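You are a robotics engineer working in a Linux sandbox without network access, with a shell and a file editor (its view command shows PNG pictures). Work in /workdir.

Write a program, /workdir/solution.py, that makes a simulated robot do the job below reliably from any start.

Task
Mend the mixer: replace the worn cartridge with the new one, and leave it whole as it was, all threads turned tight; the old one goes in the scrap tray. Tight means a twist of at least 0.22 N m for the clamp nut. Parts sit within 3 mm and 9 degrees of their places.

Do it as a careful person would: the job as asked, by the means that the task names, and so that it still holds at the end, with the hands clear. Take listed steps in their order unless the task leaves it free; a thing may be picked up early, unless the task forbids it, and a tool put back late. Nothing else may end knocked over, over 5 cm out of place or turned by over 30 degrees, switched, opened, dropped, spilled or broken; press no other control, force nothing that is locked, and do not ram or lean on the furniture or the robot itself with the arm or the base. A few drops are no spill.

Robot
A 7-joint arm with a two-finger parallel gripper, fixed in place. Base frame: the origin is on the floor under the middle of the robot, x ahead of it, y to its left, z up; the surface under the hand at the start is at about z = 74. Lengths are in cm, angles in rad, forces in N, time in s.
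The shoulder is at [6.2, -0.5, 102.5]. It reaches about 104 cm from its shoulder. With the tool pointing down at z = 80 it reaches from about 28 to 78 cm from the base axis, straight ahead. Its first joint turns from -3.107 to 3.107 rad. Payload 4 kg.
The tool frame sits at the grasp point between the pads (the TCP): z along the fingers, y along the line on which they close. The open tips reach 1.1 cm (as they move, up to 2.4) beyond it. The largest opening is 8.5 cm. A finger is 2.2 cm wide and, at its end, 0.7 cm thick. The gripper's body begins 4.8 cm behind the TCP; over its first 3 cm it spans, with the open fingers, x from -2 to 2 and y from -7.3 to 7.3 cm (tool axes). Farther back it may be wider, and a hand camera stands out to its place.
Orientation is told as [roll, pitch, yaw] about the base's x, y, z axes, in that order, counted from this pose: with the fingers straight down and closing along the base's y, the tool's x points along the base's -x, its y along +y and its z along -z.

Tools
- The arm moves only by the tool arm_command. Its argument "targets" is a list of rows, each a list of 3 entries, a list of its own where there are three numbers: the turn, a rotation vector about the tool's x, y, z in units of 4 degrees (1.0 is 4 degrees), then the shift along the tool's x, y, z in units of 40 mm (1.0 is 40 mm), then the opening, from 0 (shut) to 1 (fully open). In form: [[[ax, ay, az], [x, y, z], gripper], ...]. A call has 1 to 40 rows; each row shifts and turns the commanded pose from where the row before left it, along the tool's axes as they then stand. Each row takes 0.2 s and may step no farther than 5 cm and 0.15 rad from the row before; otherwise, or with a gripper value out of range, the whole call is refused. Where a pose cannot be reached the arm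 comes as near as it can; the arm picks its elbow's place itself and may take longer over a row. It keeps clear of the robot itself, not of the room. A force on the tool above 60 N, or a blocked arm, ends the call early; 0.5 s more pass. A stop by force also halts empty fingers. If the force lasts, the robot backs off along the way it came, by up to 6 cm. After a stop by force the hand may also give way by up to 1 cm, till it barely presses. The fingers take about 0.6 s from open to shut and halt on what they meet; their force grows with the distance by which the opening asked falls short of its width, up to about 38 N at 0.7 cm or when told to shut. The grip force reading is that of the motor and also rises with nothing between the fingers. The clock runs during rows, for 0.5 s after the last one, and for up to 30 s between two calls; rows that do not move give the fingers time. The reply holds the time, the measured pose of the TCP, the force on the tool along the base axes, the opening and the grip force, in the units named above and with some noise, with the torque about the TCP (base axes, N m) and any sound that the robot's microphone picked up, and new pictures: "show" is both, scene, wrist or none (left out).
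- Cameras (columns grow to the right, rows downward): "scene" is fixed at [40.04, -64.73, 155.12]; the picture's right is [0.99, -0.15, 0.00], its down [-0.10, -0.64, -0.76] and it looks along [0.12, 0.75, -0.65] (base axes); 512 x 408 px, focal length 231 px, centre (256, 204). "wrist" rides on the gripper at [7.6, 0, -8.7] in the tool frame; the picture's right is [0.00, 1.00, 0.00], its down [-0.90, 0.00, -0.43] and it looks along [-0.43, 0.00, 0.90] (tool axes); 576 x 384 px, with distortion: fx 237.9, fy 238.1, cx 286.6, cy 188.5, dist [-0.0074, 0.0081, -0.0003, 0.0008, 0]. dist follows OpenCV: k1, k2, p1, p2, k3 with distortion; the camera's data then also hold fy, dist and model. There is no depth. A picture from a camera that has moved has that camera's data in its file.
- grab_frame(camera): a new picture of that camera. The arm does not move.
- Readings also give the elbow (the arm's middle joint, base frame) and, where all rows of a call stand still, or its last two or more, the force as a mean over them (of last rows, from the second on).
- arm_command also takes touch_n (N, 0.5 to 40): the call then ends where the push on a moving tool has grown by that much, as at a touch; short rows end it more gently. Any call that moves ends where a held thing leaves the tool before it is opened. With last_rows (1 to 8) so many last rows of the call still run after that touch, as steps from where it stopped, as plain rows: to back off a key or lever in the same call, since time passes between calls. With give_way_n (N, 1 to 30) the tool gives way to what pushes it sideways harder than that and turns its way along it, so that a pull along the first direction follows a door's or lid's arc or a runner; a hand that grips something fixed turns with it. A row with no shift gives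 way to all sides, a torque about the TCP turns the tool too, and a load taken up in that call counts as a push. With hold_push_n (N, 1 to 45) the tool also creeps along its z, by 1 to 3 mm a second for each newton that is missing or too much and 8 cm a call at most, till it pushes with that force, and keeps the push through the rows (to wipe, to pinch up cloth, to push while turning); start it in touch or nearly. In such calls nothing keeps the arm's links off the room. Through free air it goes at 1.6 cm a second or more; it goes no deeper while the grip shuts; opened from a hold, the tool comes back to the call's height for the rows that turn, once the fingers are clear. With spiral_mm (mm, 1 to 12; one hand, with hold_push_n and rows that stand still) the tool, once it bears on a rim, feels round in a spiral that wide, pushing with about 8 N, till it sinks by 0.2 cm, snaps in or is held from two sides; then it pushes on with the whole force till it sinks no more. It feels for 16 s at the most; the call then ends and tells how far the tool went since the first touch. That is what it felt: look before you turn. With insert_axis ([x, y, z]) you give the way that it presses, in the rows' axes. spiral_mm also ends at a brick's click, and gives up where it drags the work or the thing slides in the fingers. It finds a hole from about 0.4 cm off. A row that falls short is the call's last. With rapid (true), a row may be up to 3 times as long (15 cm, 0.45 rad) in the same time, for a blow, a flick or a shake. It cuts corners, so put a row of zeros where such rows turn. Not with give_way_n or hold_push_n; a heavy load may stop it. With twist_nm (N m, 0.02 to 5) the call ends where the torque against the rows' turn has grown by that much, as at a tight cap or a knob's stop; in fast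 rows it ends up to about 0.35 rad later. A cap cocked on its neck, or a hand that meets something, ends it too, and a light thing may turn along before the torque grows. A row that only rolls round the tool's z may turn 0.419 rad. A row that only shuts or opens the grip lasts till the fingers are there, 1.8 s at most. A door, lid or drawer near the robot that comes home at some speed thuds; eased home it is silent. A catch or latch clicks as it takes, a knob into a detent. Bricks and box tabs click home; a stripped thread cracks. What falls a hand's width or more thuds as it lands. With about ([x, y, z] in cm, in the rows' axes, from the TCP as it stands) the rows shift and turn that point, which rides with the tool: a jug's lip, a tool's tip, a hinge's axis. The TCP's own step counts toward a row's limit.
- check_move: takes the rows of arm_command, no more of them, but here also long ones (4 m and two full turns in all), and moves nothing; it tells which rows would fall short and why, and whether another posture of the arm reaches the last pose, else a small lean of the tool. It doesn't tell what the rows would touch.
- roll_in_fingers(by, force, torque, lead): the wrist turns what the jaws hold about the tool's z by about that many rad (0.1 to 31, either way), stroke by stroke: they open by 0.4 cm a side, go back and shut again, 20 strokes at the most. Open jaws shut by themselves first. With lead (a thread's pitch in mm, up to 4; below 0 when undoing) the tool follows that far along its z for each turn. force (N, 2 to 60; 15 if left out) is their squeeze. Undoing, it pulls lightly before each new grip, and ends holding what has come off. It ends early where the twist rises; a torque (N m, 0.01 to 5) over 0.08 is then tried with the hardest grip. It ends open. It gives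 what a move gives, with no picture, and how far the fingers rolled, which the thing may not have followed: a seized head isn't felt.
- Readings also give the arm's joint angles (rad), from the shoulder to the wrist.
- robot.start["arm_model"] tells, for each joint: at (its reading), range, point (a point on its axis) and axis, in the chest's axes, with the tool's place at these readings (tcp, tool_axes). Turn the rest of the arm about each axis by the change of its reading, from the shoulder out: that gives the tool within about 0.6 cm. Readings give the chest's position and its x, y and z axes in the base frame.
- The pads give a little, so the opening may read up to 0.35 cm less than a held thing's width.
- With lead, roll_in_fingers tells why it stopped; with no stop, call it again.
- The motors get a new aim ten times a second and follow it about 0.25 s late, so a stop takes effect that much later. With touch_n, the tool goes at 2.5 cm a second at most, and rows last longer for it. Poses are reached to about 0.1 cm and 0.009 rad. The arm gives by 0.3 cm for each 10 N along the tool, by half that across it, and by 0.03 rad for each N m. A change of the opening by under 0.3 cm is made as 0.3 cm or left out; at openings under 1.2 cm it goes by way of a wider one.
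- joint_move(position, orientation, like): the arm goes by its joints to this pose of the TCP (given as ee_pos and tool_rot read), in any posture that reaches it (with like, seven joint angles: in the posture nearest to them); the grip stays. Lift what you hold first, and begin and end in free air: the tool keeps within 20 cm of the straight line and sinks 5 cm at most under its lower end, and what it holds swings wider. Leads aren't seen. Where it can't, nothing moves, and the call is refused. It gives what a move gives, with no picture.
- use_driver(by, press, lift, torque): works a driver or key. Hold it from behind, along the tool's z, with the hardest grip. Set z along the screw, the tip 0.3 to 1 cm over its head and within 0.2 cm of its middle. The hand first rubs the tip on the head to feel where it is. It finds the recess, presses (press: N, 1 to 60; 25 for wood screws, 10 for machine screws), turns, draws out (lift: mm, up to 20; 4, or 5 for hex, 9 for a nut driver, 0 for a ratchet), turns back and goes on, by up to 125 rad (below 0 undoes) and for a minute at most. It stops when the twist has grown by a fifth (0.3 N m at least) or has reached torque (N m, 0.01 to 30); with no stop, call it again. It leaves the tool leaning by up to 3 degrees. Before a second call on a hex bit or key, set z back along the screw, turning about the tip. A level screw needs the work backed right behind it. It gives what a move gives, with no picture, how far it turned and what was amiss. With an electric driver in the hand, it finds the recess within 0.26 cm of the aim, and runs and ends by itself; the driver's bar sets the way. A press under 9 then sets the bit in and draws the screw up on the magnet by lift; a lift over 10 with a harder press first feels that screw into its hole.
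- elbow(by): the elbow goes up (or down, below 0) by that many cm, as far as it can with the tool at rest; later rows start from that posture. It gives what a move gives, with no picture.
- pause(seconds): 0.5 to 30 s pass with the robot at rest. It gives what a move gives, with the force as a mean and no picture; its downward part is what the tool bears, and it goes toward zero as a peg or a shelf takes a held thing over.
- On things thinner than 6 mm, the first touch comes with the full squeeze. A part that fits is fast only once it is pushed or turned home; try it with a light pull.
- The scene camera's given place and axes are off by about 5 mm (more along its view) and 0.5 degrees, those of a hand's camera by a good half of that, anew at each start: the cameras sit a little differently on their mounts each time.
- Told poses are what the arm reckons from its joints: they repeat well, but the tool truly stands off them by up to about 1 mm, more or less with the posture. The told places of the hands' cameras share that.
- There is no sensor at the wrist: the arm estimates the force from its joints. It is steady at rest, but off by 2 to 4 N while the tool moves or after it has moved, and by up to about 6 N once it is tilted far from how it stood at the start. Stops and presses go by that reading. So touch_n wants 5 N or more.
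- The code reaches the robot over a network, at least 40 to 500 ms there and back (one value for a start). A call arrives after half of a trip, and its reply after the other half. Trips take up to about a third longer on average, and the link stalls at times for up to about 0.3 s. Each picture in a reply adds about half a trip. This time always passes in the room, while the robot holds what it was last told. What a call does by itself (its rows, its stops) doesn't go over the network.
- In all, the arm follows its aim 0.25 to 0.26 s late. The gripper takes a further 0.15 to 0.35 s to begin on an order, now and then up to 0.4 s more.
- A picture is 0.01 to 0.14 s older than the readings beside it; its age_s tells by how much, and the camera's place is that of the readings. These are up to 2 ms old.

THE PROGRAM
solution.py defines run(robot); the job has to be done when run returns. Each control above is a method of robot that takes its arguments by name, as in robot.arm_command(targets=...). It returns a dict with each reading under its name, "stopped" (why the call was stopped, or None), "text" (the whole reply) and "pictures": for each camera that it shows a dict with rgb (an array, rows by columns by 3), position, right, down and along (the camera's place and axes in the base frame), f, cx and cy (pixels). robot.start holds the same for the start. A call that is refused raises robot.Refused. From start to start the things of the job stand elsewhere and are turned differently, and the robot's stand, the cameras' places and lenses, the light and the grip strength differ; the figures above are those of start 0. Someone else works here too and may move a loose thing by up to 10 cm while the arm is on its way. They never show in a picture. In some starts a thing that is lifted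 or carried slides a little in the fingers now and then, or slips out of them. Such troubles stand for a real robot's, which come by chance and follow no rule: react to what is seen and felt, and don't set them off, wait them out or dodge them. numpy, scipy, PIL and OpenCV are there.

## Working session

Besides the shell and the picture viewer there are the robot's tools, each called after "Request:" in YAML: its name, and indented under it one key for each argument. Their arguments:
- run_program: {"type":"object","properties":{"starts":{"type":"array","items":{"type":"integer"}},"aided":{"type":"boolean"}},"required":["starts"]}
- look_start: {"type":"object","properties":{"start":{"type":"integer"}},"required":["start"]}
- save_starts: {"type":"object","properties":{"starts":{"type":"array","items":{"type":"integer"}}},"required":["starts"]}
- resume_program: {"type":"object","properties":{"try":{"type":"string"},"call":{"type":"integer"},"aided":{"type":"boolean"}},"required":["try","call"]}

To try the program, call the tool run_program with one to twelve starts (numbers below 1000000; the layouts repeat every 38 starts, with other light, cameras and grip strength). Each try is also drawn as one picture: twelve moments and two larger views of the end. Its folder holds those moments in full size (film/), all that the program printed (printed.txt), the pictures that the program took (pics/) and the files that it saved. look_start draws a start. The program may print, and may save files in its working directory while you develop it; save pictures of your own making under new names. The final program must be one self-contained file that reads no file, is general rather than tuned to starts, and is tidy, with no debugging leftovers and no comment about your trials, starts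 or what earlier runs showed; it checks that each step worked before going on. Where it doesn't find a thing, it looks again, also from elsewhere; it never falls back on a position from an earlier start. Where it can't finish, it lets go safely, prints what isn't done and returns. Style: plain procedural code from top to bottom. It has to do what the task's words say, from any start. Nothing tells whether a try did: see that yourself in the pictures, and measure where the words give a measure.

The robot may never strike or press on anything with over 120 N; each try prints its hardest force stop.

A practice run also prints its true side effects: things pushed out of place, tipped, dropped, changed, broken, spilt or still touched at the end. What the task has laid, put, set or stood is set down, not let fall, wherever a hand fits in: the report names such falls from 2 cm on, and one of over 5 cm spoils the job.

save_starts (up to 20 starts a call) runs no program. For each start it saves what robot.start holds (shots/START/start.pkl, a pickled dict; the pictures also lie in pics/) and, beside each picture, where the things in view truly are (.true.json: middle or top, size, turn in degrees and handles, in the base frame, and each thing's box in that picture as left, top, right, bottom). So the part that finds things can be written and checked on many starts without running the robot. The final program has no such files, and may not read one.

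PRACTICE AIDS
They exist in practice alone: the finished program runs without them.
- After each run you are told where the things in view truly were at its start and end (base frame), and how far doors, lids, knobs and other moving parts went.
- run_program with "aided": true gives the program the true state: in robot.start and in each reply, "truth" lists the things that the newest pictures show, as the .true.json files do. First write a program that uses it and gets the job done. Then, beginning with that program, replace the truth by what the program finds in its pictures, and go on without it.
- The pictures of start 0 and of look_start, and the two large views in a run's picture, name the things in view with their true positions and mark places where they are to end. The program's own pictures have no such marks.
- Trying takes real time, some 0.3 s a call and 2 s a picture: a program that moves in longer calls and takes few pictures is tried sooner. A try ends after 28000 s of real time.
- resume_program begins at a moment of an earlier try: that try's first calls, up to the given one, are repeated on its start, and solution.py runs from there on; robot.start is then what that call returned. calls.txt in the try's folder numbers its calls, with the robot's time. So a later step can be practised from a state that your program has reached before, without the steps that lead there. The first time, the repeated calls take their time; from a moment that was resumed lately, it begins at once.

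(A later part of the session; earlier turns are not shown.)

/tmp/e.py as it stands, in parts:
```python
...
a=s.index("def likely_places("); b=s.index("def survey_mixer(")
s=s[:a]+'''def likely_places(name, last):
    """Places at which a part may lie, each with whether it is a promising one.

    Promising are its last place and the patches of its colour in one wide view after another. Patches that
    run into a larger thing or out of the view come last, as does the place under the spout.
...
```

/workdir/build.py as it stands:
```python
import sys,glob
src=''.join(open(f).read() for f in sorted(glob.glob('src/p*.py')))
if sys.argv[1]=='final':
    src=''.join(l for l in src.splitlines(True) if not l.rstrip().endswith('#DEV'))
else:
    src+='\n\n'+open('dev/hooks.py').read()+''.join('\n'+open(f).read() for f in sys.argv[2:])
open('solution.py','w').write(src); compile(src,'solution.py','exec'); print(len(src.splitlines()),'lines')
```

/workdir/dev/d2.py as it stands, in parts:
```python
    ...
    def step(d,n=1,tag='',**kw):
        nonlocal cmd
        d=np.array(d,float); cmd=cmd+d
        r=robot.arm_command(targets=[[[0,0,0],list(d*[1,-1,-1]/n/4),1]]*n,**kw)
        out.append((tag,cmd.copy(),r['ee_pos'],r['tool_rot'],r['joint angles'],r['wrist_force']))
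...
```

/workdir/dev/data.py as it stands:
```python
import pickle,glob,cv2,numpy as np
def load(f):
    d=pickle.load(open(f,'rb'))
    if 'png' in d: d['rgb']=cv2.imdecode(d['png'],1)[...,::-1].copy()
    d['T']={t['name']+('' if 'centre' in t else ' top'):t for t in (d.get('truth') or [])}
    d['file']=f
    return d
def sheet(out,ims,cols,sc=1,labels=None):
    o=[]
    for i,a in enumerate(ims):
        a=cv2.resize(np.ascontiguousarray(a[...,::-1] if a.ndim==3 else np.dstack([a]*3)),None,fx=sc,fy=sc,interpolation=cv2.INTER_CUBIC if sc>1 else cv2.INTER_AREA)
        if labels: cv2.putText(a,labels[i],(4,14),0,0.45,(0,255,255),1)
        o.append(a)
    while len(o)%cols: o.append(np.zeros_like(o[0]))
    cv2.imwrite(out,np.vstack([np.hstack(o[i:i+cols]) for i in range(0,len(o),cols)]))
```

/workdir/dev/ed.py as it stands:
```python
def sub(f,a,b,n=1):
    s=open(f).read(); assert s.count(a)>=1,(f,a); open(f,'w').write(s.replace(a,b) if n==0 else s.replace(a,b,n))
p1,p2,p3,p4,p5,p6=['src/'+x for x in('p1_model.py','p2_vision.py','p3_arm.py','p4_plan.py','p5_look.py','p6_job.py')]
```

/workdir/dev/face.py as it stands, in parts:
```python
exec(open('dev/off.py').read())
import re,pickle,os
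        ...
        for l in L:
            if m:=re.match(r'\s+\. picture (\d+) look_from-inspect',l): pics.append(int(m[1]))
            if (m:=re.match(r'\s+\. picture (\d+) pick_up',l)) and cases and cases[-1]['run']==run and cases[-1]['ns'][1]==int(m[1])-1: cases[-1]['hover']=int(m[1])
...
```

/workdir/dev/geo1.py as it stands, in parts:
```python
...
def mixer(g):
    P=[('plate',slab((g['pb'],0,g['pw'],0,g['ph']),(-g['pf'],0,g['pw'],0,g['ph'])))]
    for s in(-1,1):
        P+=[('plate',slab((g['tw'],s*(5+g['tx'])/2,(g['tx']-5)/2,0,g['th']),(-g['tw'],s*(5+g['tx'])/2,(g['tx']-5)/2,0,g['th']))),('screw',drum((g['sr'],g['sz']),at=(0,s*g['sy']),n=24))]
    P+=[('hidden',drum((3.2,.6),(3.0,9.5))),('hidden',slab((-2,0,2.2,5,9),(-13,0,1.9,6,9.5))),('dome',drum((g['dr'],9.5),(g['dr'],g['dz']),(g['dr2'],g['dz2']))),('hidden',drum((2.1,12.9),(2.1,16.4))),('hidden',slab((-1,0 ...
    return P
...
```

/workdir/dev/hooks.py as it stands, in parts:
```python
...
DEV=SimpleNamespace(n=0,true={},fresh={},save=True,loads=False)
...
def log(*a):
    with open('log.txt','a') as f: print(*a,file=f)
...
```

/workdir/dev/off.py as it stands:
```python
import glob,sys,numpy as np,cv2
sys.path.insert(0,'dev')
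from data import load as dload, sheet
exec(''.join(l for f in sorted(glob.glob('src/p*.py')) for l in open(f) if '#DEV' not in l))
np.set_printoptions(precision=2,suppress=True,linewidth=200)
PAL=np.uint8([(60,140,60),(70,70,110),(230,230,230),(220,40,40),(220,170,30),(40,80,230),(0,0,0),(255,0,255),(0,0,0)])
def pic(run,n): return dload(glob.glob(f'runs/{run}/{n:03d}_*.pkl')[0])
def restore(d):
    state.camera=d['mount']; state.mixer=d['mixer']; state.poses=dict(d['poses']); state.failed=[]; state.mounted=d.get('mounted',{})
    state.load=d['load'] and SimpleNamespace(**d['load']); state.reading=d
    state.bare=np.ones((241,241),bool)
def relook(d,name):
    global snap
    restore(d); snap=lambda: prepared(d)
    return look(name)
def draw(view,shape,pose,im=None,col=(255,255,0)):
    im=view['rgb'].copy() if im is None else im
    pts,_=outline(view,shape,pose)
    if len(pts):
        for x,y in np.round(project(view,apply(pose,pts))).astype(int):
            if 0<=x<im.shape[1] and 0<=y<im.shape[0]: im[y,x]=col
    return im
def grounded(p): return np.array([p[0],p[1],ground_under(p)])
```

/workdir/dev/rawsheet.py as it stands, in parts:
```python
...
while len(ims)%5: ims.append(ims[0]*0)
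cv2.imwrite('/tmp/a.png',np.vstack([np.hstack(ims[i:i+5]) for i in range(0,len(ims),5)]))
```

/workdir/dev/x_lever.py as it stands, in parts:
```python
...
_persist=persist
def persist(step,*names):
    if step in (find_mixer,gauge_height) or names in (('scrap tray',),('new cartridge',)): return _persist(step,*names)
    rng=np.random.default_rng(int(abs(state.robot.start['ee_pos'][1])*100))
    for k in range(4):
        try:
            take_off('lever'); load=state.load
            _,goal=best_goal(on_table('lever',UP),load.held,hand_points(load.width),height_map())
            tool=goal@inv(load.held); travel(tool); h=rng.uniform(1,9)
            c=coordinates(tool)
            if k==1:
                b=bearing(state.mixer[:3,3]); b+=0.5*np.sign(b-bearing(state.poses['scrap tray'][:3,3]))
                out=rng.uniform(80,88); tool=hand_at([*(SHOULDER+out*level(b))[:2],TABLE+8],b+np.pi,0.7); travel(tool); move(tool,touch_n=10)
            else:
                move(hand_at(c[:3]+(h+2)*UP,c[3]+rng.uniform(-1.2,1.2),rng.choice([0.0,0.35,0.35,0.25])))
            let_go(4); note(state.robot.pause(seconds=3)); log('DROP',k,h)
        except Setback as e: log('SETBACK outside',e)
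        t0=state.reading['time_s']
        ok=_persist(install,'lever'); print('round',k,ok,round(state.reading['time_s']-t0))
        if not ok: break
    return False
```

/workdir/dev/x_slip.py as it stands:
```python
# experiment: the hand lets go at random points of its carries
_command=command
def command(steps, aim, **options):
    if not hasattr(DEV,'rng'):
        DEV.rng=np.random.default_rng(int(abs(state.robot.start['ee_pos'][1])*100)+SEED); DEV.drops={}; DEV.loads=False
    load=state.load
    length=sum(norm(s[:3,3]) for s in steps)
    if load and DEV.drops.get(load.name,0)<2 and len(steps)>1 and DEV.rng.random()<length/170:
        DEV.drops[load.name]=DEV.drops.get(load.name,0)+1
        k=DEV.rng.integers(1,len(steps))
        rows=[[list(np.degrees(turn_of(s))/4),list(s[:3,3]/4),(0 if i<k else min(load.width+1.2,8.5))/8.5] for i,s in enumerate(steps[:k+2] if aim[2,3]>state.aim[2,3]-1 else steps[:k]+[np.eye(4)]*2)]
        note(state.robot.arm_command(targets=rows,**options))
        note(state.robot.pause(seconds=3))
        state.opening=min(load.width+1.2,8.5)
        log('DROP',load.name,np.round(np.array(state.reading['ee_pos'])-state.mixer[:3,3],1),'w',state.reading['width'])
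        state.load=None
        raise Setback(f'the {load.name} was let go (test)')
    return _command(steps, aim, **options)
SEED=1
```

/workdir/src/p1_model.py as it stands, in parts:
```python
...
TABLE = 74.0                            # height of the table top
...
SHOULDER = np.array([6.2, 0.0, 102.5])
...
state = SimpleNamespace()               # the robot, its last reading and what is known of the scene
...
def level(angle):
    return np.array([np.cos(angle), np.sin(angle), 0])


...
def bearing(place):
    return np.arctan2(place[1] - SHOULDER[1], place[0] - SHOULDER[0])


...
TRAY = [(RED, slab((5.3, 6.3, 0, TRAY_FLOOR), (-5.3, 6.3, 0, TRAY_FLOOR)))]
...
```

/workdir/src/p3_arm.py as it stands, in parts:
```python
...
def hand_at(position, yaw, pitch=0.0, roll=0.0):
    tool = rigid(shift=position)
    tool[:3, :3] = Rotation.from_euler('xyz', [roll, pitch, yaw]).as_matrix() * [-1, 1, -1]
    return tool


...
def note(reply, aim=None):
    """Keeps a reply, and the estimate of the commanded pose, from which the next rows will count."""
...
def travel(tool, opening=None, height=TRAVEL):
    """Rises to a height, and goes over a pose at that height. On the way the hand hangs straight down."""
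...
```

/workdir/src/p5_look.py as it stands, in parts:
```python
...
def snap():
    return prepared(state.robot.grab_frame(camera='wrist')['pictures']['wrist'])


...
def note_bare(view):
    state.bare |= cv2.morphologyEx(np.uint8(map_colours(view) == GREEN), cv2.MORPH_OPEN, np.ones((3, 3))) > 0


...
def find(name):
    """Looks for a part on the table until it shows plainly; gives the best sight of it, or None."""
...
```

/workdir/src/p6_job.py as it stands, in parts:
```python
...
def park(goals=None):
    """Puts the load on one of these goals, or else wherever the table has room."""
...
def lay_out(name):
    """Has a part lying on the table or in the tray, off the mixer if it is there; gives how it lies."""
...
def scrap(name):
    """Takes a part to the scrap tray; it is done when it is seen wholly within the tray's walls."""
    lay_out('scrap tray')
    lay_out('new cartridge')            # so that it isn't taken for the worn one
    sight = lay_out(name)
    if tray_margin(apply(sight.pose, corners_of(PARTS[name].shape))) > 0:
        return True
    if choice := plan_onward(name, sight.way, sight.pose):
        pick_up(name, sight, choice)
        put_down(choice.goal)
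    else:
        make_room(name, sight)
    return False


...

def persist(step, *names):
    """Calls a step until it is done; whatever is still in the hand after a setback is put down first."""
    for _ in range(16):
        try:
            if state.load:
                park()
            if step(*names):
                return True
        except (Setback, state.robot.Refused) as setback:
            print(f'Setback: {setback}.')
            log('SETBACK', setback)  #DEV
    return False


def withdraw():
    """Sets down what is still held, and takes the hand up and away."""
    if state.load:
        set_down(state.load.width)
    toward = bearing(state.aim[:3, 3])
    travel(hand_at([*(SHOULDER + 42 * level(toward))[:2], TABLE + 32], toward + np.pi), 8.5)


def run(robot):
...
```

```bash
cd /workdir && grep -v '^      \.' runs/054_start26/log.txt | grep -v '   way' | sed -n '/DROP 2/,$p' | head -90; grep -v '^      \.' runs/054_start26/log.txt | grep -v '   way' | grep -n "DROP\|SETBACK out"; for s in 8023 22 8034 16 8007; do echo == $s; grep -v '^      \.' runs/054_start$s/log.txt | grep -v '   way' | sed -n '/DROP 1/,/DROP 2/p' | grep -v "hover\|carrying\|early" | head -12; done
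```

```text
DROP 2 6.305348544510294
   felt top lever 0 -0.61
SIGHT lever merit 0.76 up [0. 0. 1.] [ 65.84 -16.8 ] err [ 0.02 -0.05 -0.1 ] yaw err -0.1 true tilt 0
SHIFT lever 2.45
PLAN lever [ 69.12 -20.57  78.21   2.29   0.     0.  ] -> [ 57.02 -22.33  78.21   2.09  -0.    -0.  ]
   hover share 0.83
   early touch 0.86
SETBACK the fingers meet something on the way down to the lever
SIGHT lever merit 0.77 up [0. 0. 1.] [ 65.83 -16.79] err [ 0.   -0.05 -0.1 ] yaw err -0.2 true tilt 0
SHIFT lever 2.45
PLAN lever [ 68.87 -20.31  78.17   2.28   0.21   0.  ] -> [ 56.85 -22.03  78.17   2.09   0.21  -0.  ]
   hover share 0.75
   early touch 1.12
SETBACK the fingers meet something on the way down to the lever
SIGHT lever merit 0.74 up [0. 0. 1.] [ 65.89 -16.8 ] err [ 0.06 -0.05 -0.1 ] yaw err -0.2 true tilt 0
SHIFT lever 2.45
PLAN lever [ 68.7  -20.06  78.06   2.28   0.42   0.  ] -> [ 56.68 -21.73  78.06   2.09   0.42  -0.  ]
   hover share 0.67
   early touch 1.28
SETBACK the fingers meet something on the way down to the lever
SIGHT lever merit 0.73 up [0. 0. 1.] [ 65.82 -16.71] err [-0.01  0.03 -0.1 ] yaw err -0.5 true tilt 0
SHIFT lever 2.45
PLAN lever [ 69.07 -20.51  78.21   5.42   0.     0.  ] -> [ 49.53 -18.    78.21   3.14  -0.     0.  ]
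   hover share 0.87
   early touch 0.86
SETBACK the fingers meet something on the way down to the lever
SIGHT lever merit 0.77 up [0. 0. 1.] [ 65.84 -16.81] err [ 0.02 -0.06 -0.1 ] yaw err -0.0 true tilt 0
SHIFT lever 2.45
PLAN lever [ 68.89 -20.32  78.17   5.43  -0.21   0.  ] -> [ 49.88 -18.    78.17   3.14  -0.21   0.  ]
   hover share 0.84
   early touch 1.05
SETBACK the fingers meet something on the way down to the lever
SIGHT lever merit 0.77 up [0. 0. 1.] [ 65.85 -16.77] err [ 0.02 -0.03 -0.1 ] yaw err -0.3 true tilt 0
SHIFT lever 2.45
PLAN lever [ 68.66 -20.04  78.06   5.42  -0.42   0.  ] -> [ 50.22 -18.    78.06   3.14  -0.42  -0.  ]
   hover share 0.82
   early touch 0.61
SETBACK the fingers meet something on the way down to the lever
SIGHT lever merit 0.76 up [0. 0. 1.] [ 65.84 -16.82] err [ 0.02 -0.06 -0.1 ] yaw err 0.0 true tilt 0
SHIFT lever 2.45
PLAN lever [ 68.48 -19.85  77.9    5.43  -0.61   0.  ] -> [ 50.5  -18.    77.9    3.14  -0.61   0.  ]
   hover share 0.81
   early touch 0.76
SETBACK the fingers meet something on the way down to the lever
SIGHT lever merit 0.79 up [0. 0. 1.] [ 65.82 -16.8 ] err [ 0.01 -0.04 -0.1 ] yaw err 0.1 true tilt 0
SHIFT lever 2.45
PLAN lever [ 68.47 -19.83  77.9    2.29   0.61   0.  ] -> [ 54.52 -22.03  77.9    1.57   0.61  -0.  ]
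   hover share 0.74
   early touch 0.72
SETBACK the fingers meet something on the way down to the lever
SIGHT lever merit 0.77 up [0. 0. 1.] [ 65.84 -16.83] err [ 0.02 -0.08 -0.1 ] yaw err 0.0 true tilt 0
PUSH lever [ 73.29 -17.14  76.9    0.52   0.     0.  ] [ 69.29 -17.14  76.9 ]
SIGHT lever merit 0.69 up [0. 0. 1.] [ 64.89 -17.36] err [-0.01 -0.01 -0.1 ] yaw err 0.3 true tilt 0
SHIFT lever 4.0
PLAN lever [ 64.89 -17.36  76.9    2.4    0.     0.  ] -> [ 54.53 -18.    76.9    2.09   0.    -0.  ]
   hover share 0.57
   early touch 1.84
SETBACK the fingers meet something on the way down to the lever
SIGHT lever merit 0.64 up [0. 0. 1.] [ 64.95 -17.4 ] err [ 0.04 -0.05 -0.1 ] yaw err 0.2 true tilt 0
SHIFT lever 2.45
PLAN lever [ 68.61 -20.8   78.21   2.39   0.     0.  ] -> [ 57.02 -22.33  78.21   2.09   0.    -0.  ]
   hover share 0.86
SETBACK the fingers have missed the lever
SIGHT lever merit 0.70 up [0. 0. 1.] [ 64.7  -17.56] err [ 0.01  0.01 -0.1 ] yaw err -0.3 true tilt 0
SHIFT lever 4.0
PLAN lever [ 64.7  -17.56  76.9    5.55   0.     0.  ] -> [ 54.53 -18.    76.9    3.14  -0.     0.  ]
   hover share 0.81
   early touch 1.83
SETBACK the fingers meet something on the way down to the lever
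SIGHT lever merit 0.64 up [0. 0. 1.] [ 64.64 -17.51] err [-0.04  0.07 -0.1 ] yaw err -0.1 true tilt 0
SHIFT lever 4.0
PLAN lever [ 64.64 -17.51  76.9    2.41   0.     0.  ] -> [ 54.53 -18.    76.9    2.09   0.    -0.  ]
   hover share 0.54
   early touch 1.84
SETBACK the fingers meet something on the way down to the lever
SIGHT lever merit 0.65 up [0. 0. 1.] [ 64.72 -17.54] err [ 0.03  0.03 -0.1 ] yaw err -0.4 true tilt 0
PUSH lever [ 69.46 -25.5   76.9    0.52   0.     0.  ] [ 67.46 -22.04  76.9 ]
SIGHT lever merit 0.69 up [0. 0. 1.] [ 64.42 -16.96] err [-0.02  0.03 -0.1 ] yaw err 0.3 true tilt 0
SHIFT lever 2.45
PLAN lever [ 68.58 -19.74  78.21   2.55   0.     0.  ] -> [ 57.02 -22.33  78.21   2.09   0.    -0.  ]
   hover share 0.84
SETBACK the fingers have missed the lever
SIGHT lever merit 0.71 up [0. 0. 1.] [ 64.16 -17.17] err [ 0.04 -0.05 -0.1 ] yaw err -0.0 true tilt 0
SHIFT lever 2.45
PLAN lever [ 67.78 -19.52  78.06   2.57   0.42   0.  ] -> [ 56.68 -21.73  78.06   2.09   0.42  -0.  ]
   hover share 0.65
SETBACK the fingers have missed the lever
8:DROP 0 3.969689605985219
50:SETBACK outside the lever has slipped
67:DROP 2 6.305348544510294
== 8023
DROP 1 3.725154659271025
   felt top lever 0 -0.57
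SIGHT lever merit 0.62 up [-0.08  0.   -1.  ] [60.06 68.43] err [0.07 0.03 0.1 ] yaw err -179.8 true tilt 175
SHIFT lever 2.45
PLAN lever [59.   62.36 76.75  4.54  0.61  0.  ] -> [41.34 49.07 76.75  3.14  0.61 -0.  ]
   put down lever 0.08
SIGHT lever merit 0.79 up [-0.08  0.   -1.  ] [47.6  49.15] err [0.06 0.01 0.1 ] yaw err -179.0 true tilt 175
PLAN lever [47.55 47.84 77.39  4.73  0.79  0.  ] -> [35.4  34.57 77.26  4.79 -0.79  0.  ]
   put down lever 0.03
SIGHT lever merit 0.51 up [0.13 0.99 0.  ] [35.73 34.01] err [0.42 0.13 0.01] yaw err -90.5 true tilt 90
PLAN lever [31.54 31.24 76.72  3.27  0.    0.  ] -> [32.46 32.07 78.44  3.64 -0.3   1.11]
   put down lever -0.2
== 22
DROP 1 5.223194735897558
   felt top lever 0 -0.51
SIGHT lever merit 0.68 up [0.45 0.   0.89] [64.06 53.75] err [ 0.23 -0.21 -0.03] yaw err -4.7 true tilt 28
PLAN lever [62.87 53.14 77.68  3.62  0.42  0.  ] -> [51.59 42.92 77.11  3.14 -0.05  0.  ]
   put down lever 0.37
SIGHT lever merit 0.73 up [0. 0. 1.] [51.39 42.92] err [ 0.09 -0.12 -0.1 ] yaw err 0.5 true tilt 0
PLAN lever [51.39 42.92 76.81  3.05  0.    0.  ] -> [72.52 18.92 89.65  3.14  0.   -0.  ]
   entry lever 0.22
   felt top lever 8 -0.01
DROP 2 8.17766454418511
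== 8034
DROP 1 2.0376953223741854
   felt top lever 0 -0.57
SIGHT lever merit 0.07 up [ 0.13 -0.99  0.  ] [28.06 47.99] err [-36.34 -12.92  -0.19] yaw err 70.0 true tilt 0
SIGHT lever merit 0.65 up [0. 0. 1.] [65.62 59.27] err [ 0.12 -0.   -0.1 ] yaw err 0.0 true tilt 0
SHIFT lever 4.0
PLAN lever [64.91 58.89 76.71  3.63  0.61  0.  ] -> [48.74 46.   76.71  3.14  0.61  0.  ]
   put down lever 0.05
SIGHT lever merit 0.80 up [0. 0. 1.] [49.65 46.02] err [ 0.14 -0.08 -0.1 ] yaw err 0.9 true tilt 0
PLAN lever [49.65 46.02 76.81  3.14  0.    0.  ] -> [67.55 19.   89.65  3.14  0.   -0.  ]
   entry lever 1.05
   after spiral 0.54
SETBACK the lever does not go in
== 16
DROP 1 2.512543170913216
   felt top lever 0 -0.73
SIGHT lever merit 0.05 up [-0.08  0.   -1.  ] [25.37 46.01] err [-36.85 -20.63   0.1 ] yaw err -167.6 true tilt 175
SIGHT lever merit 0.59 up [-0.08  0.   -1.  ] [62.75 66.44] err [-0.03 -0.12  0.1 ] yaw err -178.8 true tilt 175
SHIFT lever 2.45
PLAN lever [61.28 60.46 76.75  4.47  0.61  0.  ] -> [43.33 45.98 76.75  3.14  0.61  0.  ]
   put down lever -0.03
SIGHT lever merit 0.76 up [-0.08  0.   -1.  ] [49.58 46.07] err [-0.06 -0.09  0.1 ] yaw err -178.9 true tilt 175
PLAN lever [49.54 44.76 77.39  4.73  0.79 -0.  ] -> [40.39 34.48 77.26  4.79 -0.79 -0.  ]
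   put down lever 0.1
SIGHT lever merit 0.48 up [0.13 0.99 0.  ] [40.18 33.91] err [ 0.   -0.01  0.01] yaw err -90.6 true tilt 90
SIGHT lever merit 0.04 up [ 0.13 -0.99  0.  ] [27.66 62.39] err [-11.09  27.26   0.01] yaw err 8.0 true tilt 90
== 8007
DROP 1 6.1887685456235975
   felt top lever 0 -0.61
SIGHT lever merit 0.64 up [-0.08  0.   -1.  ] [64.5  63.28] err [-0.03 -0.05  0.1 ] yaw err -180.0 true tilt 175
SHIFT lever 2.45
PLAN lever [61.14 58.47 76.78  4.1   0.42  0.  ] -> [44.63 43.99 76.78  3.14  0.42 -0.  ]
SETBACK the lever has slipped
   felt top lever 0 -0.6
SIGHT lever merit 0.34 up [ 0.13 -0.99  0.  ] [38.38 36.65] err [-0.05 -0.3   0.01] yaw err 86.1 true tilt 90
PLAN lever [33.82 38.76 76.72  3.16  0.    0.  ] -> [46.87 44.21 78.44  3.17 -0.3  -1.11]
   put down lever -0.14
SIGHT lever merit 0.73 up [0. 0. 1.] [50.74 43.22] err [ 0.05  0.01 -0.1 ] yaw err 0.4 true tilt 0
PLAN lever [50.74 43.22 76.81  3.25  0.    0.  ] -> [62.5  13.99 89.65  3.14  0.    0.  ]
```

```bash
cd /workdir && grep -n "picture\|DROP" runs/054_start26/log.txt | sed -n '/DROP 2/,$p' | head -8; cat > /tmp/t4.py <<'EOF'
exec(open('dev/off.py').read())
import re
L=open('runs/054_start26/log.txt').read(); L=L[L.index('DROP 2'):]
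ns=[int(x) for x in re.findall(r'picture (\d+)',L)]
ims=[]
for n in [ns[0],ns[1],ns[2],ns[3],ns[-3],ns[-1]]:
    d=pic('054_start26',n); v=relook(d,'lever'); ims.append(draw(v,TRAY,state.poses['scrap tray']))
cv2.imwrite('/tmp/a.png',np.vstack([np.hstack(ims[i:i+2]) for i in (0,2,4)])[...,::-1])
EOF
python /tmp/t4.py
```

```text
493:DROP 2 6.305348544510294
502:      . picture 57 look_from-likely_places
504:      . picture 58 look_from-inspect
506:      . picture 59 look_from-inspect
522:      . picture 60 look_from-inspect
524:      . picture 61 look_from-inspect
544:      . picture 62 pick_up-make_room
553:      . picture 63 look_from-inspect
```

View /tmp/a.png

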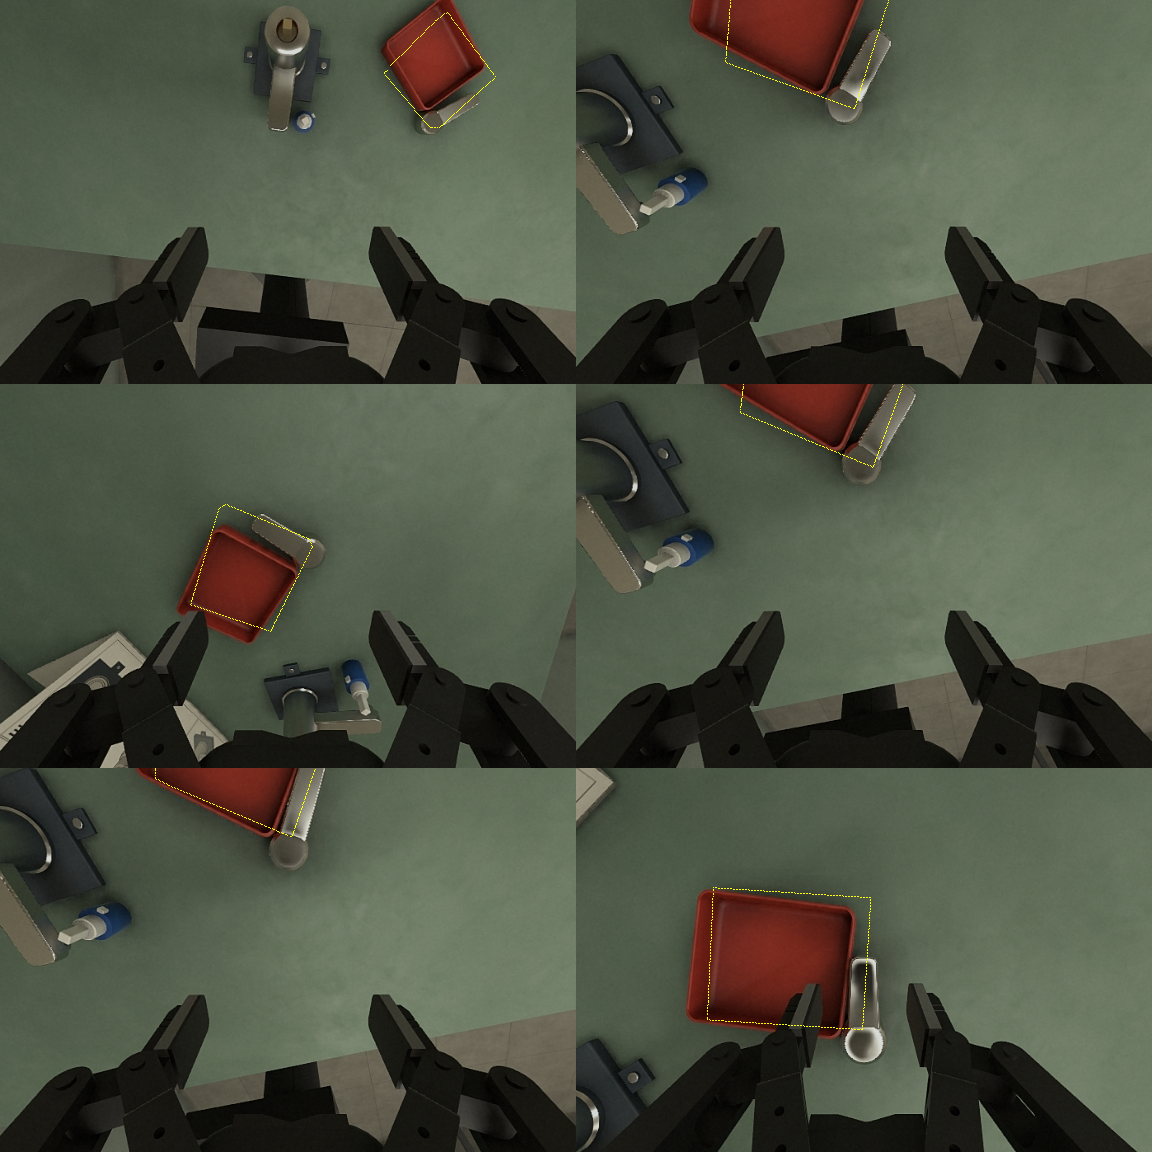

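```bash
cd /workdir && cat > /tmp/e.py <<'EOF'
exec(open('dev/ed.py').read())
sub(p6,"""    lay_out('new cartridge')            # so that it isn't taken for the worn one
""","")
s=open(p6).read()
a=s.index("def persist("); b=s.index("def withdraw(")
s=s[:a]+'''def persist(step, *names):
    """Calls a step until it is done.

    After a setback, whatever is in the hand is put down first, and the other loose things are looked for anew.
    """
    others = []
    for _ in range(16):
        try:
            if state.load:
                park()
            while others:
                find(others.pop(0))
            if step(*names):
                return True
        except (Setback, state.robot.Refused) as setback:
            print(f'Setback: {setback}.')
            log('SETBACK', setback)  #DEV
            others = [name for name in state.poses if name not in names]
    return False


'''+s[b:]
open(p6,'w').write(s)
EOF
python /tmp/e.py; python build.py dev dev/x_lever.py
```

```text
1390 lines
```

Request:
run_program:
  starts: [26]
  aided: true

```text
start 26: the program ran to its end; ended at 715 s after 313 calls; force stops 0; side effects: none; picture: runs/055_start26/film.png
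truly, at the start (base frame, cm): new cartridge middle [63.1, 4.8, 77.9], turned -141.0 degrees; mixer lever middle [69.7, 9.0, 88.6], turned -90.0 degrees; trim dome middle [72.5, 9.0, 85.2], turned -90.0 degrees; scrap tray top [73.4, -15.8, 74.4], turned 143.0 degrees
truly, at the end (base frame, cm): new cartridge middle [63.1, 4.8, 77.9], turned -141.0 degrees; mixer lever middle [69.7, 9.0, 88.6], turned -90.0 degrees; trim dome middle [72.5, 9.0, 85.2], turned -90.0 degrees; scrap tray top [73.4, -15.8, 74.4], turned 143.0 degrees
round 0 True 62
round 1 True 228
round 2 True 111
Setback: the lever does not go in.
round 3 True 147
Not done: take off the lever, take off the trim dome, measure the opened mixer, take off the limit ring, unscrew the clamp nut, scrap the worn cartridge, fit the new cartridge, screw the clamp nut tight, fit the limit ring, fit the trim dome, fit the lever.
```

```bash
cd /workdir && cat dev/x_reset.py; sed -n 488,496p runs/054_start26/log.txt | cut -c1-200; T=$(sed -n 492p runs/054_start26/log.txt | awk '{print $4}'); echo $T; grep -n "pause" runs/054_start26/calls.txt | head -20
```

```text
def run(robot):
    state.robot, state.opening, state.load, state.sag = robot, 0, None, 0.0
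    state.camera=np.array([[0.9999556830517367, -0.002136080003717803, 0.00916892004286648, -0.015275133550935469], [0.0020940183454620375, 0.9999872524336219, 0.0045945682522973595, -0.08427751859399196], [-0.009178617526819064, -0.004575164748275993, 0.9999474090410067, 0.2708501500427476], [0.0, 0.0, 0.0, 1.0]]); state.mixer=np.array([[0.9999900847653413, 0.004453130338657374, 1.0920274169619222e-06, 62.48401034719436], [-0.004453130298216346, 0.9999900841676885, -3.4595468549612144e-05, 14.09623030108955], [-1.2460747191795205e-06, 3.4590262587046385e-05, 0.9999999994009806, 74.00000428606788], [0.0, 0.0, 0.0, 1.0]])
    state.poses={k:np.array(v) for k,v in {'new cartridge': [[0.7704212418700767, -0.6375351834019202, -2.222465997301799e-07, 45.7860562977508], [0.6375351834018281, 0.7704212418700951, -3.7184471889500406e-07, 1.1308478634799832], [4.08287592423293e-07, 1.4478704339450566e-07, 0.9999999999999063, 74.00000192201455], [0.0, 0.0, 0.0, 1.0]], 'lever': [[0.9999976372102386, -0.002173838524934281, 8.505758650816547e-08, 47.62437713289197], [0.002173838524930431, 0.9999976372102413, 4.532209128656472e-08, -15.769112254025474], [-8.51559084430405e-08, -4.513708274160243e-08, 0.9999999999999952, 74.00999810372628], [0.0, 0.0, 0.0, 1.0]], 'trim dome': [[0.9999972358236192, 0.0023512433121267756, 8.957063427157687e-08, 50.55274605491968], [-0.0023512433121195575, 0.9999972358236199, -8.060684714277274e-08, 35.232758184508256], [-8.975991299280135e-08, 8.039602197643639e-08, 0.9999999999999926, 73.99999288041326], [0.0, 0.0, 0.0, 1.0]], 'limit ring': [[0.9999962118030717, 0.0027525223898116117, 1.0622409523690614e-08, 44.42670431175837], [-0.002752522389811612, 0.9999962118030716, 2.0570181566311475e-11, 23.207699609775357], [-1.0622312664026158e-08, -4.980852369011936e-11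, 1.0000000000000002, 73.99999728635578], [0.0, 0.0, 0.0, 1.0]], 'clamp nut': [[0.999952823184648, 0.009713465141157292, 6.425408121891906e-08, 62.53040915016413], [-0.009713465141153463, 0.9999528231846482, -5.963718883428885e-08, 32.198702709538956], [-6.483033367085226e-08, 5.901024556354627e-08, 0.9999999999999964, 73.99999314969098], [0.0, 0.0, 0.0, 1.0]], 'scrap tray': [[-0.37185917143375957, -0.9282891557163501, -1.5462378986024438e-07, 69.4942609648181], [0.9282891557163488, -0.3718591714337778, 1.1223432778984309e-07, 2.5450165008396852], [-1.6168418376780655e-07, -1.0180022320467237e-07, 0.9999999999999818, 74.00000322547331], [0.0, 0.0, 0.0, 1.0]]}.items()}
    state.mounted={}; state.handled, state.stuck, state.failed = set(), set(), []
    note(robot.start); state.bare=np.zeros((241,241),bool)
    for sw,out in ((0,50),(-.4,55),(.4,55),(0,62)):
        t=bearing(state.mixer[:3,3])+sw; travel(hand_at([*(SHOULDER+out*level(t))[:2],TABLE+28],t+np.pi,0.1),8.5); note_bare(snap())
    print(persist(scrap,'worn cartridge')); withdraw()
      . take_off<persist t 637.4 p [72.47, 8.94, 93.5] [0.0, 0.002, -3.141] F [2.2, 0.3, -2.2] w 4.0 j [ 0.3  1.   0.5  0.6 -0.4  1.6  0. ]  
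      . travel<persist t 640.4 p [54.46, -17.98, 93.48] [-0.003, -0.005, 3.135] F [0.6, 1.3, -3.7] w 4.0 j [-0.   0.6  0.5  1.4 -0.3  1.2  0.6]  
      . persist<run t 641.9 p [54.51, -17.89, 84.96] [-0.002, 0.351, -2.849] F [0.5, -1.0, -0.8] w 4.0 j [-0.4  0.6  0.1  1.8 -0.6  0.6  1.3]  
      . let_go<persist t 643.6 p [54.5, -17.94, 84.99] [-0.002, 0.351, -2.842] F [0.9, -0.2, -0.2] w 6.36 j [-0.4  0.6  0.1  1.8 -0.6  0.6  1.3]  ['heard: thud']
      . persist<run t 647.3 p [54.5, -17.94, 84.99] [-0.002, 0.351, -2.842] F [1.0, -0.3, -0.3] w 6.36 j [-0.4  0.6  0.1  1.8 -0.6  0.6  1.3]  
DROP 2 6.305348544510294
      . travel<feel_top t 649.0 p [54.53, -17.93, 93.57] [-0.002, 0.351, -2.842] F [0.5, 1.7, -1.3] w 6.36 j [-0.4  0.4  0.2  1.7 -0.5  0.8  1.1]  
      . travel<feel_top t 650.9 p [54.57, -17.93, 93.53] [0.0, 0.002, -2.841] F [-0.7, -0.2, -2.6] w 0.0 j [-0.2  0.6  0.3  1.4 -0.2  1.2  0.8]  
      . travel<feel_top t 654.6 p [72.62, 8.92, 93.42] [0.003, -0.002, 3.14] F [1.8, -0.4, -0.5] w 0.0 j [ 0.2  1.   0.4  0.6 -0.3  1.6 -0. ]  
647.3
25:25 43.2 s pause
45:45 86.5 s pause
84:84 174.4 s pause
167:167 380.0 s pause
203:203 462.9 s pause
279:279 647.3 s pause
```

```bash
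cd /workdir && cat > dev/mk_resume.py <<'EOF'
# usage: run picture step name  -> dev/x_resume.py
exec(open('dev/off.py').read())
d=pic(sys.argv[1],int(sys.argv[2]))
open('dev/x_resume.py','w').write(f'''def run(robot):
    state.robot, state.opening, state.load, state.sag = robot, 8.5, None, 0.0
    state.camera=np.array({d['mount'].tolist()}); state.mixer=np.array({d['mixer'].tolist()})
    state.poses={{k:np.array(v) for k,v in { {k:v.tolist() for k,v in d['poses'].items()} }.items()}}
    state.mounted={ {k:float(v) for k,v in d['mounted'].items()} }; state.handled, state.stuck, state.failed = set(), set(), []
    note(robot.start); state.bare=np.zeros((241,241),bool)
    for sw,out in ((0,50),(-.4,55),(.4,55),(0,62)):
        t=bearing(state.mixer[:3,3])+sw; travel(hand_at([*(SHOULDER+out*level(t))[:2],TABLE+28],t+np.pi,0.1),8.5); note_bare(snap())
    print(persist({sys.argv[3]},{sys.argv[4]!r})); withdraw()
''')
EOF
python dev/mk_resume.py 054_start26 57 install lever; python build.py dev dev/x_resume.py
```

```text
1377 lines
```

Request:
resume_program:
  try: "054_start26"
  call: 279
  aided: true

```text
start 26: the program ran to its end; ended at 930 s after 117 calls; force stops 0; side effects: none; picture: runs/056_start26/film.png
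truly, at the start (base frame, cm): new cartridge middle [63.1, 4.8, 77.9], turned -141.0 degrees; mixer lever middle [69.7, 9.0, 88.6], turned -90.0 degrees; trim dome middle [72.5, 9.0, 85.2], turned -90.0 degrees; scrap tray top [73.4, -15.8, 74.4], turned 143.0 degrees
truly, at the end (base frame, cm): new cartridge middle [63.1, 4.8, 77.9], turned -141.0 degrees; mixer lever middle [69.7, 9.0, 88.6], turned -90.0 degrees; trim dome middle [72.5, 9.0, 85.2], turned -90.0 degrees; scrap tray top [75.8, -14.2, 74.4], turned 136.0 degrees
Setback: the fingers meet something on the way down to the lever.
Setback: the fingers have missed the lever.
True
```

```bash
cd /workdir && grep -v '^      \.' runs/056_start26/log.txt | grep -v '   way' | head -40; python build.py dev dev/x_slip.py
```

```text
SIGHT lever merit 0.80 up [0. 0. 1.] [ 65.82 -16.76] err [-0.01 -0.02 -0.1 ] yaw err -0.2 true tilt 0
SHIFT lever 2.45
PLAN lever [ 69.09 -20.55  78.21   2.28   0.     0.  ] -> [ 57.02 -22.33  78.21   2.09   0.     0.  ]
   hover share 0.86
   early touch 0.89
SETBACK the fingers meet something on the way down to the lever
SIGHT scrap tray merit 0.57 up [0. 0. 1.] [ 75.78 -14.16] err [-0.02  0.04  0.  ] yaw err -89.5 true tilt 0
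SIGHT new cartridge merit 0.81 up [0. 0. 1.] [63.01  4.93] err [ 0.01  0.01 -0.02] yaw err 0.4 true tilt 0
SIGHT lever merit 0.73 up [0. 0. 1.] [ 65.8  -16.71] err [-0.03  0.03 -0.1 ] yaw err -0.4 true tilt 0
PUSH lever [ 66.06 -11.04  77.37   1.57   0.8    0.  ] [ 66.06 -18.04  77.37]
SIGHT lever merit 0.69 up [0. 0. 1.] [ 66.09 -22.51] err [ 0.07 -0.03 -0.1 ] yaw err 0.0 true tilt 0
SHIFT lever 4.0
PLAN lever [ 66.09 -22.51  76.81   2.99   0.     0.  ] -> [ 57.53 -21.    76.81   2.09  -0.    -0.  ]
   hover share 0.66
   carrying height lever 7.0
   put down lever -0.0
SIGHT lever merit 0.79 up [0. 0. 1.] [ 57.49 -20.91] err [ 0.04  0.03 -0.1 ] yaw err 0.7 true tilt 0
PLAN lever [ 57.49 -20.91  76.81   5.23   0.     0.  ] -> [72.53  9.   89.65  3.14  0.   -0.  ]
   hover share 0.76
SETBACK the fingers have missed the lever
SIGHT scrap tray merit 0.65 up [0. 0. 1.] [ 75.84 -14.26] err [ 0.04 -0.06  0.  ] yaw err -90.4 true tilt 0
SIGHT new cartridge merit 0.80 up [0. 0. 1.] [63.02  4.93] err [ 0.01  0.01 -0.03] yaw err 0.5 true tilt 0
SIGHT lever merit 0.72 up [0. 0. 1.] [ 57.47 -29.74] err [ 0.07 -0.02 -0.1 ] yaw err 0.7 true tilt 0
PLAN lever [ 57.47 -29.74  76.81   5.21   0.     0.  ] -> [72.53  9.   89.65  3.14  0.    0.  ]
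   hover share 0.81
   entry lever 0.16
   felt top lever 8 0.0
1387 lines
```

Request:
run_program:
  starts: [3,11,19,27,30,35]
  aided: true

```text
start 3: the program ran to its end; ended at 1545 s after 641 calls; force stops 0; side effects: none; picture: runs/057_start3/film.png
truly, at the start (base frame, cm): new cartridge middle [51.7, 2.5, 77.9], turned 108.0 degrees; mixer lever middle [59.7, 9.0, 88.6], turned -90.0 degrees; trim dome middle [62.5, 9.0, 85.2], turned -90.0 degrees; scrap tray top [60.5, -21.0, 74.4], turned -90.0 degrees
truly, at the end (base frame, cm): new cartridge middle [62.7, 9.1, 84.9], turned -90.0 degrees; limit ring middle [62.5, 9.0, 85.8], turned -90.0 degrees; mixer lever middle [45.0, 38.0, 75.3], turned 142.0 degrees; trim dome middle [62.5, 9.0, 85.2], turned -91.0 degrees; worn cartridge middle [60.5, -21.1, 78.3], turned -120.0 degrees; scrap tray top [60.5, -21.0, 74.4], turned -90.0 degrees
Setback: the lever was let go (test).
Setback: the lever has slipped.
Setback: the lever was let go (test).
Setback: the lever has slipped.
Setback: the lever has slipped.
Setback: the lever has slipped.
Setback: the lever has slipped.
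Not done: fit the lever.

start 11: the program ran to its end; ended at 1074 s after 401 calls; force stops 0; side effects: none; picture: runs/057_start11/film.png
truly, at the start (base frame, cm): new cartridge middle [46.0, 1.2, 77.9], turned -50.0 degrees; mixer lever middle [59.7, 14.0, 88.6], turned -90.0 degrees; trim dome middle [62.5, 14.0, 85.2], turned -90.0 degrees; scrap tray top [69.4, 2.8, 74.4], turned 111.0 degrees
truly, at the end (base frame, cm): mixer lever middle [59.8, 14.1, 88.6], turned -90.0 degrees; trim dome middle [62.5, 14.0, 85.2], turned -89.0 degrees; worn cartridge middle [69.4, 2.8, 78.3], turned -90.0 degrees; scrap tray top [69.4, 2.8, 74.4], turned 111.0 degrees; scrap tray middle [69.4, 2.8, 75.5], turned 111.0 degrees
Setback: the new cartridge was let go (test).
Setback: the lever was let go (test).
The mixer is mended.

start 19: the program ran to its end; ended at 1221 s after 477 calls; force stops 0; side effects: none; picture: runs/057_start19/film.png
truly, at the start (base frame, cm): new cartridge middle [67.1, -8.2, 77.9], turned -84.0 degrees; mixer lever middle [64.7, 4.0, 88.6], turned -90.0 degrees; trim dome middle [67.5, 4.0, 85.2], turned -90.0 degrees; scrap tray top [65.5, -26.0, 74.4], turned -90.0 degrees
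truly, at the end (base frame, cm): mixer lever middle [64.8, 4.0, 88.6], turned -90.0 degrees; trim dome middle [67.5, 4.0, 85.2], turned -90.0 degrees; worn cartridge middle [65.5, -26.1, 78.3], turned -120.0 degrees; scrap tray top [65.5, -26.0, 74.4], turned -90.0 degrees
Setback: the lever was let go (test).
Setback: the fingers have missed the clamp nut.
Setback: the lever was let go (test).
The mixer is mended.

start 27: the program ran to its end; ended at 1325 s after 644 calls; force stops 0; side effects: mx worn was dropped, not set down; picture: runs/057_start27/film.png
truly, at the start (base frame, cm): new cartridge middle [60.8, 0.6, 77.9], turned 57.0 degrees; mixer lever middle [59.7, 14.0, 88.6], turned -90.0 degrees; trim dome middle [62.5, 14.0, 85.2], turned -90.0 degrees; scrap tray top [60.5, -16.0, 74.4], turned -90.0 degrees
truly, at the end (base frame, cm): new cartridge middle [60.8, 0.6, 77.9], turned 57.0 degrees; limit ring middle [41.5, 26.1, 74.5], turned -90.0 degrees; mixer lever middle [44.8, 41.1, 75.8], turned -90.0 degrees; clamp nut middle [71.5, -1.0, 74.9], turned 90.0 degrees; trim dome middle [55.0, 27.5, 75.7], turned -90.0 degrees; worn cartridge middle [64.9, -13.6, 76.7], turned -39.0 degrees; scrap tray top [60.5, -15.8, 74.4], turned -90.0 degrees; scrap tray middle [60.5, -15.8, 75.5], turned -90.0 degrees
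Setback: the trim dome was let go (test).
Setback: the worn cartridge was let go (test).
Setback: the hand cannot get at the worn cartridge.
Setback: the hand cannot get at the worn cartridge.
Setback: the hand cannot get at the worn cartridge.
Setback: the hand cannot get at the worn cartridge.
Setback: the hand cannot get at the worn cartridge.
Setback: the hand cannot get at the worn cartridge.
Setback: the hand cannot get at the worn cartridge.
Setback: the hand cannot get at the worn cartridge.
Setback: the hand cannot get at the worn cartridge.
Setback: the hand cannot get at the worn cartridge.
Setback: the hand cannot get at the worn cartridge.
Setback: the hand cannot get at the worn cartridge.
Setback: the hand cannot get at the worn cartridge.
Setback: the hand cannot get at the worn cartridge.
Setback: the hand cannot get at the worn cartridge.
Not done: scrap the worn cartridge, fit the new cartridge, screw the clamp nut tight, fit the limit ring, fit the trim dome, fit the lever.

start 30: the program ran to its end; ended at 1196 s after 468 calls; force stops 0; side effects: none; picture: runs/057_start30/film.png
truly, at the start (base frame, cm): new cartridge middle [41.4, -13.4, 77.9], turned -29.0 degrees; mixer lever middle [59.7, 4.0, 88.6], turned -90.0 degrees; trim dome middle [62.5, 4.0, 85.2], turned -90.0 degrees; scrap tray top [67.7, -16.1, 74.4], turned -178.0 degrees
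truly, at the end (base frame, cm): mixer lever middle [59.8, 4.0, 88.6], turned -90.0 degrees; trim dome middle [62.5, 4.0, 85.2], turned -91.0 degrees; worn cartridge middle [68.7, -16.3, 76.2], turned 30.0 degrees; scrap tray top [67.7, -16.1, 74.4], turned -178.0 degrees; scrap tray middle [67.7, -16.1, 75.5], turned -178.0 degrees
Setback: the trim dome was let go (test).
Setback: the limit ring was let go (test).
Setback: the worn cartridge was let go (test).
Setback: the new cartridge was let go (test).
Setback: the limit ring was let go (test).
The mixer is mended.

start 35: the program ran to its end; ended at 995 s after 384 calls; force stops 0; side effects: none; picture: runs/057_start35/film.png
truly, at the start (base frame, cm): new cartridge middle [78.4, -9.8, 77.9], turned -162.0 degrees; mixer lever middle [69.7, -1.0, 88.6], turned -90.0 degrees; trim dome middle [72.5, -1.0, 85.2], turned -90.0 degrees; scrap tray top [64.7, -23.5, 74.4], turned 154.0 degrees
truly, at the end (base frame, cm): mixer lever middle [69.8, -1.0, 88.6], turned -90.0 degrees; trim dome middle [72.5, -1.0, 85.2], turned -90.0 degrees; worn cartridge middle [64.7, -23.3, 78.3], turned -60.0 degrees; scrap tray top [64.7, -23.5, 74.4], turned 154.0 degrees; scrap tray middle [64.7, -23.5, 75.5], turned 154.0 degrees
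Setback: the clamp nut was let go (test).
Setback: the clamp nut was let go (test).
Setback: the fingers have missed the limit ring.
The mixer is mended.
```

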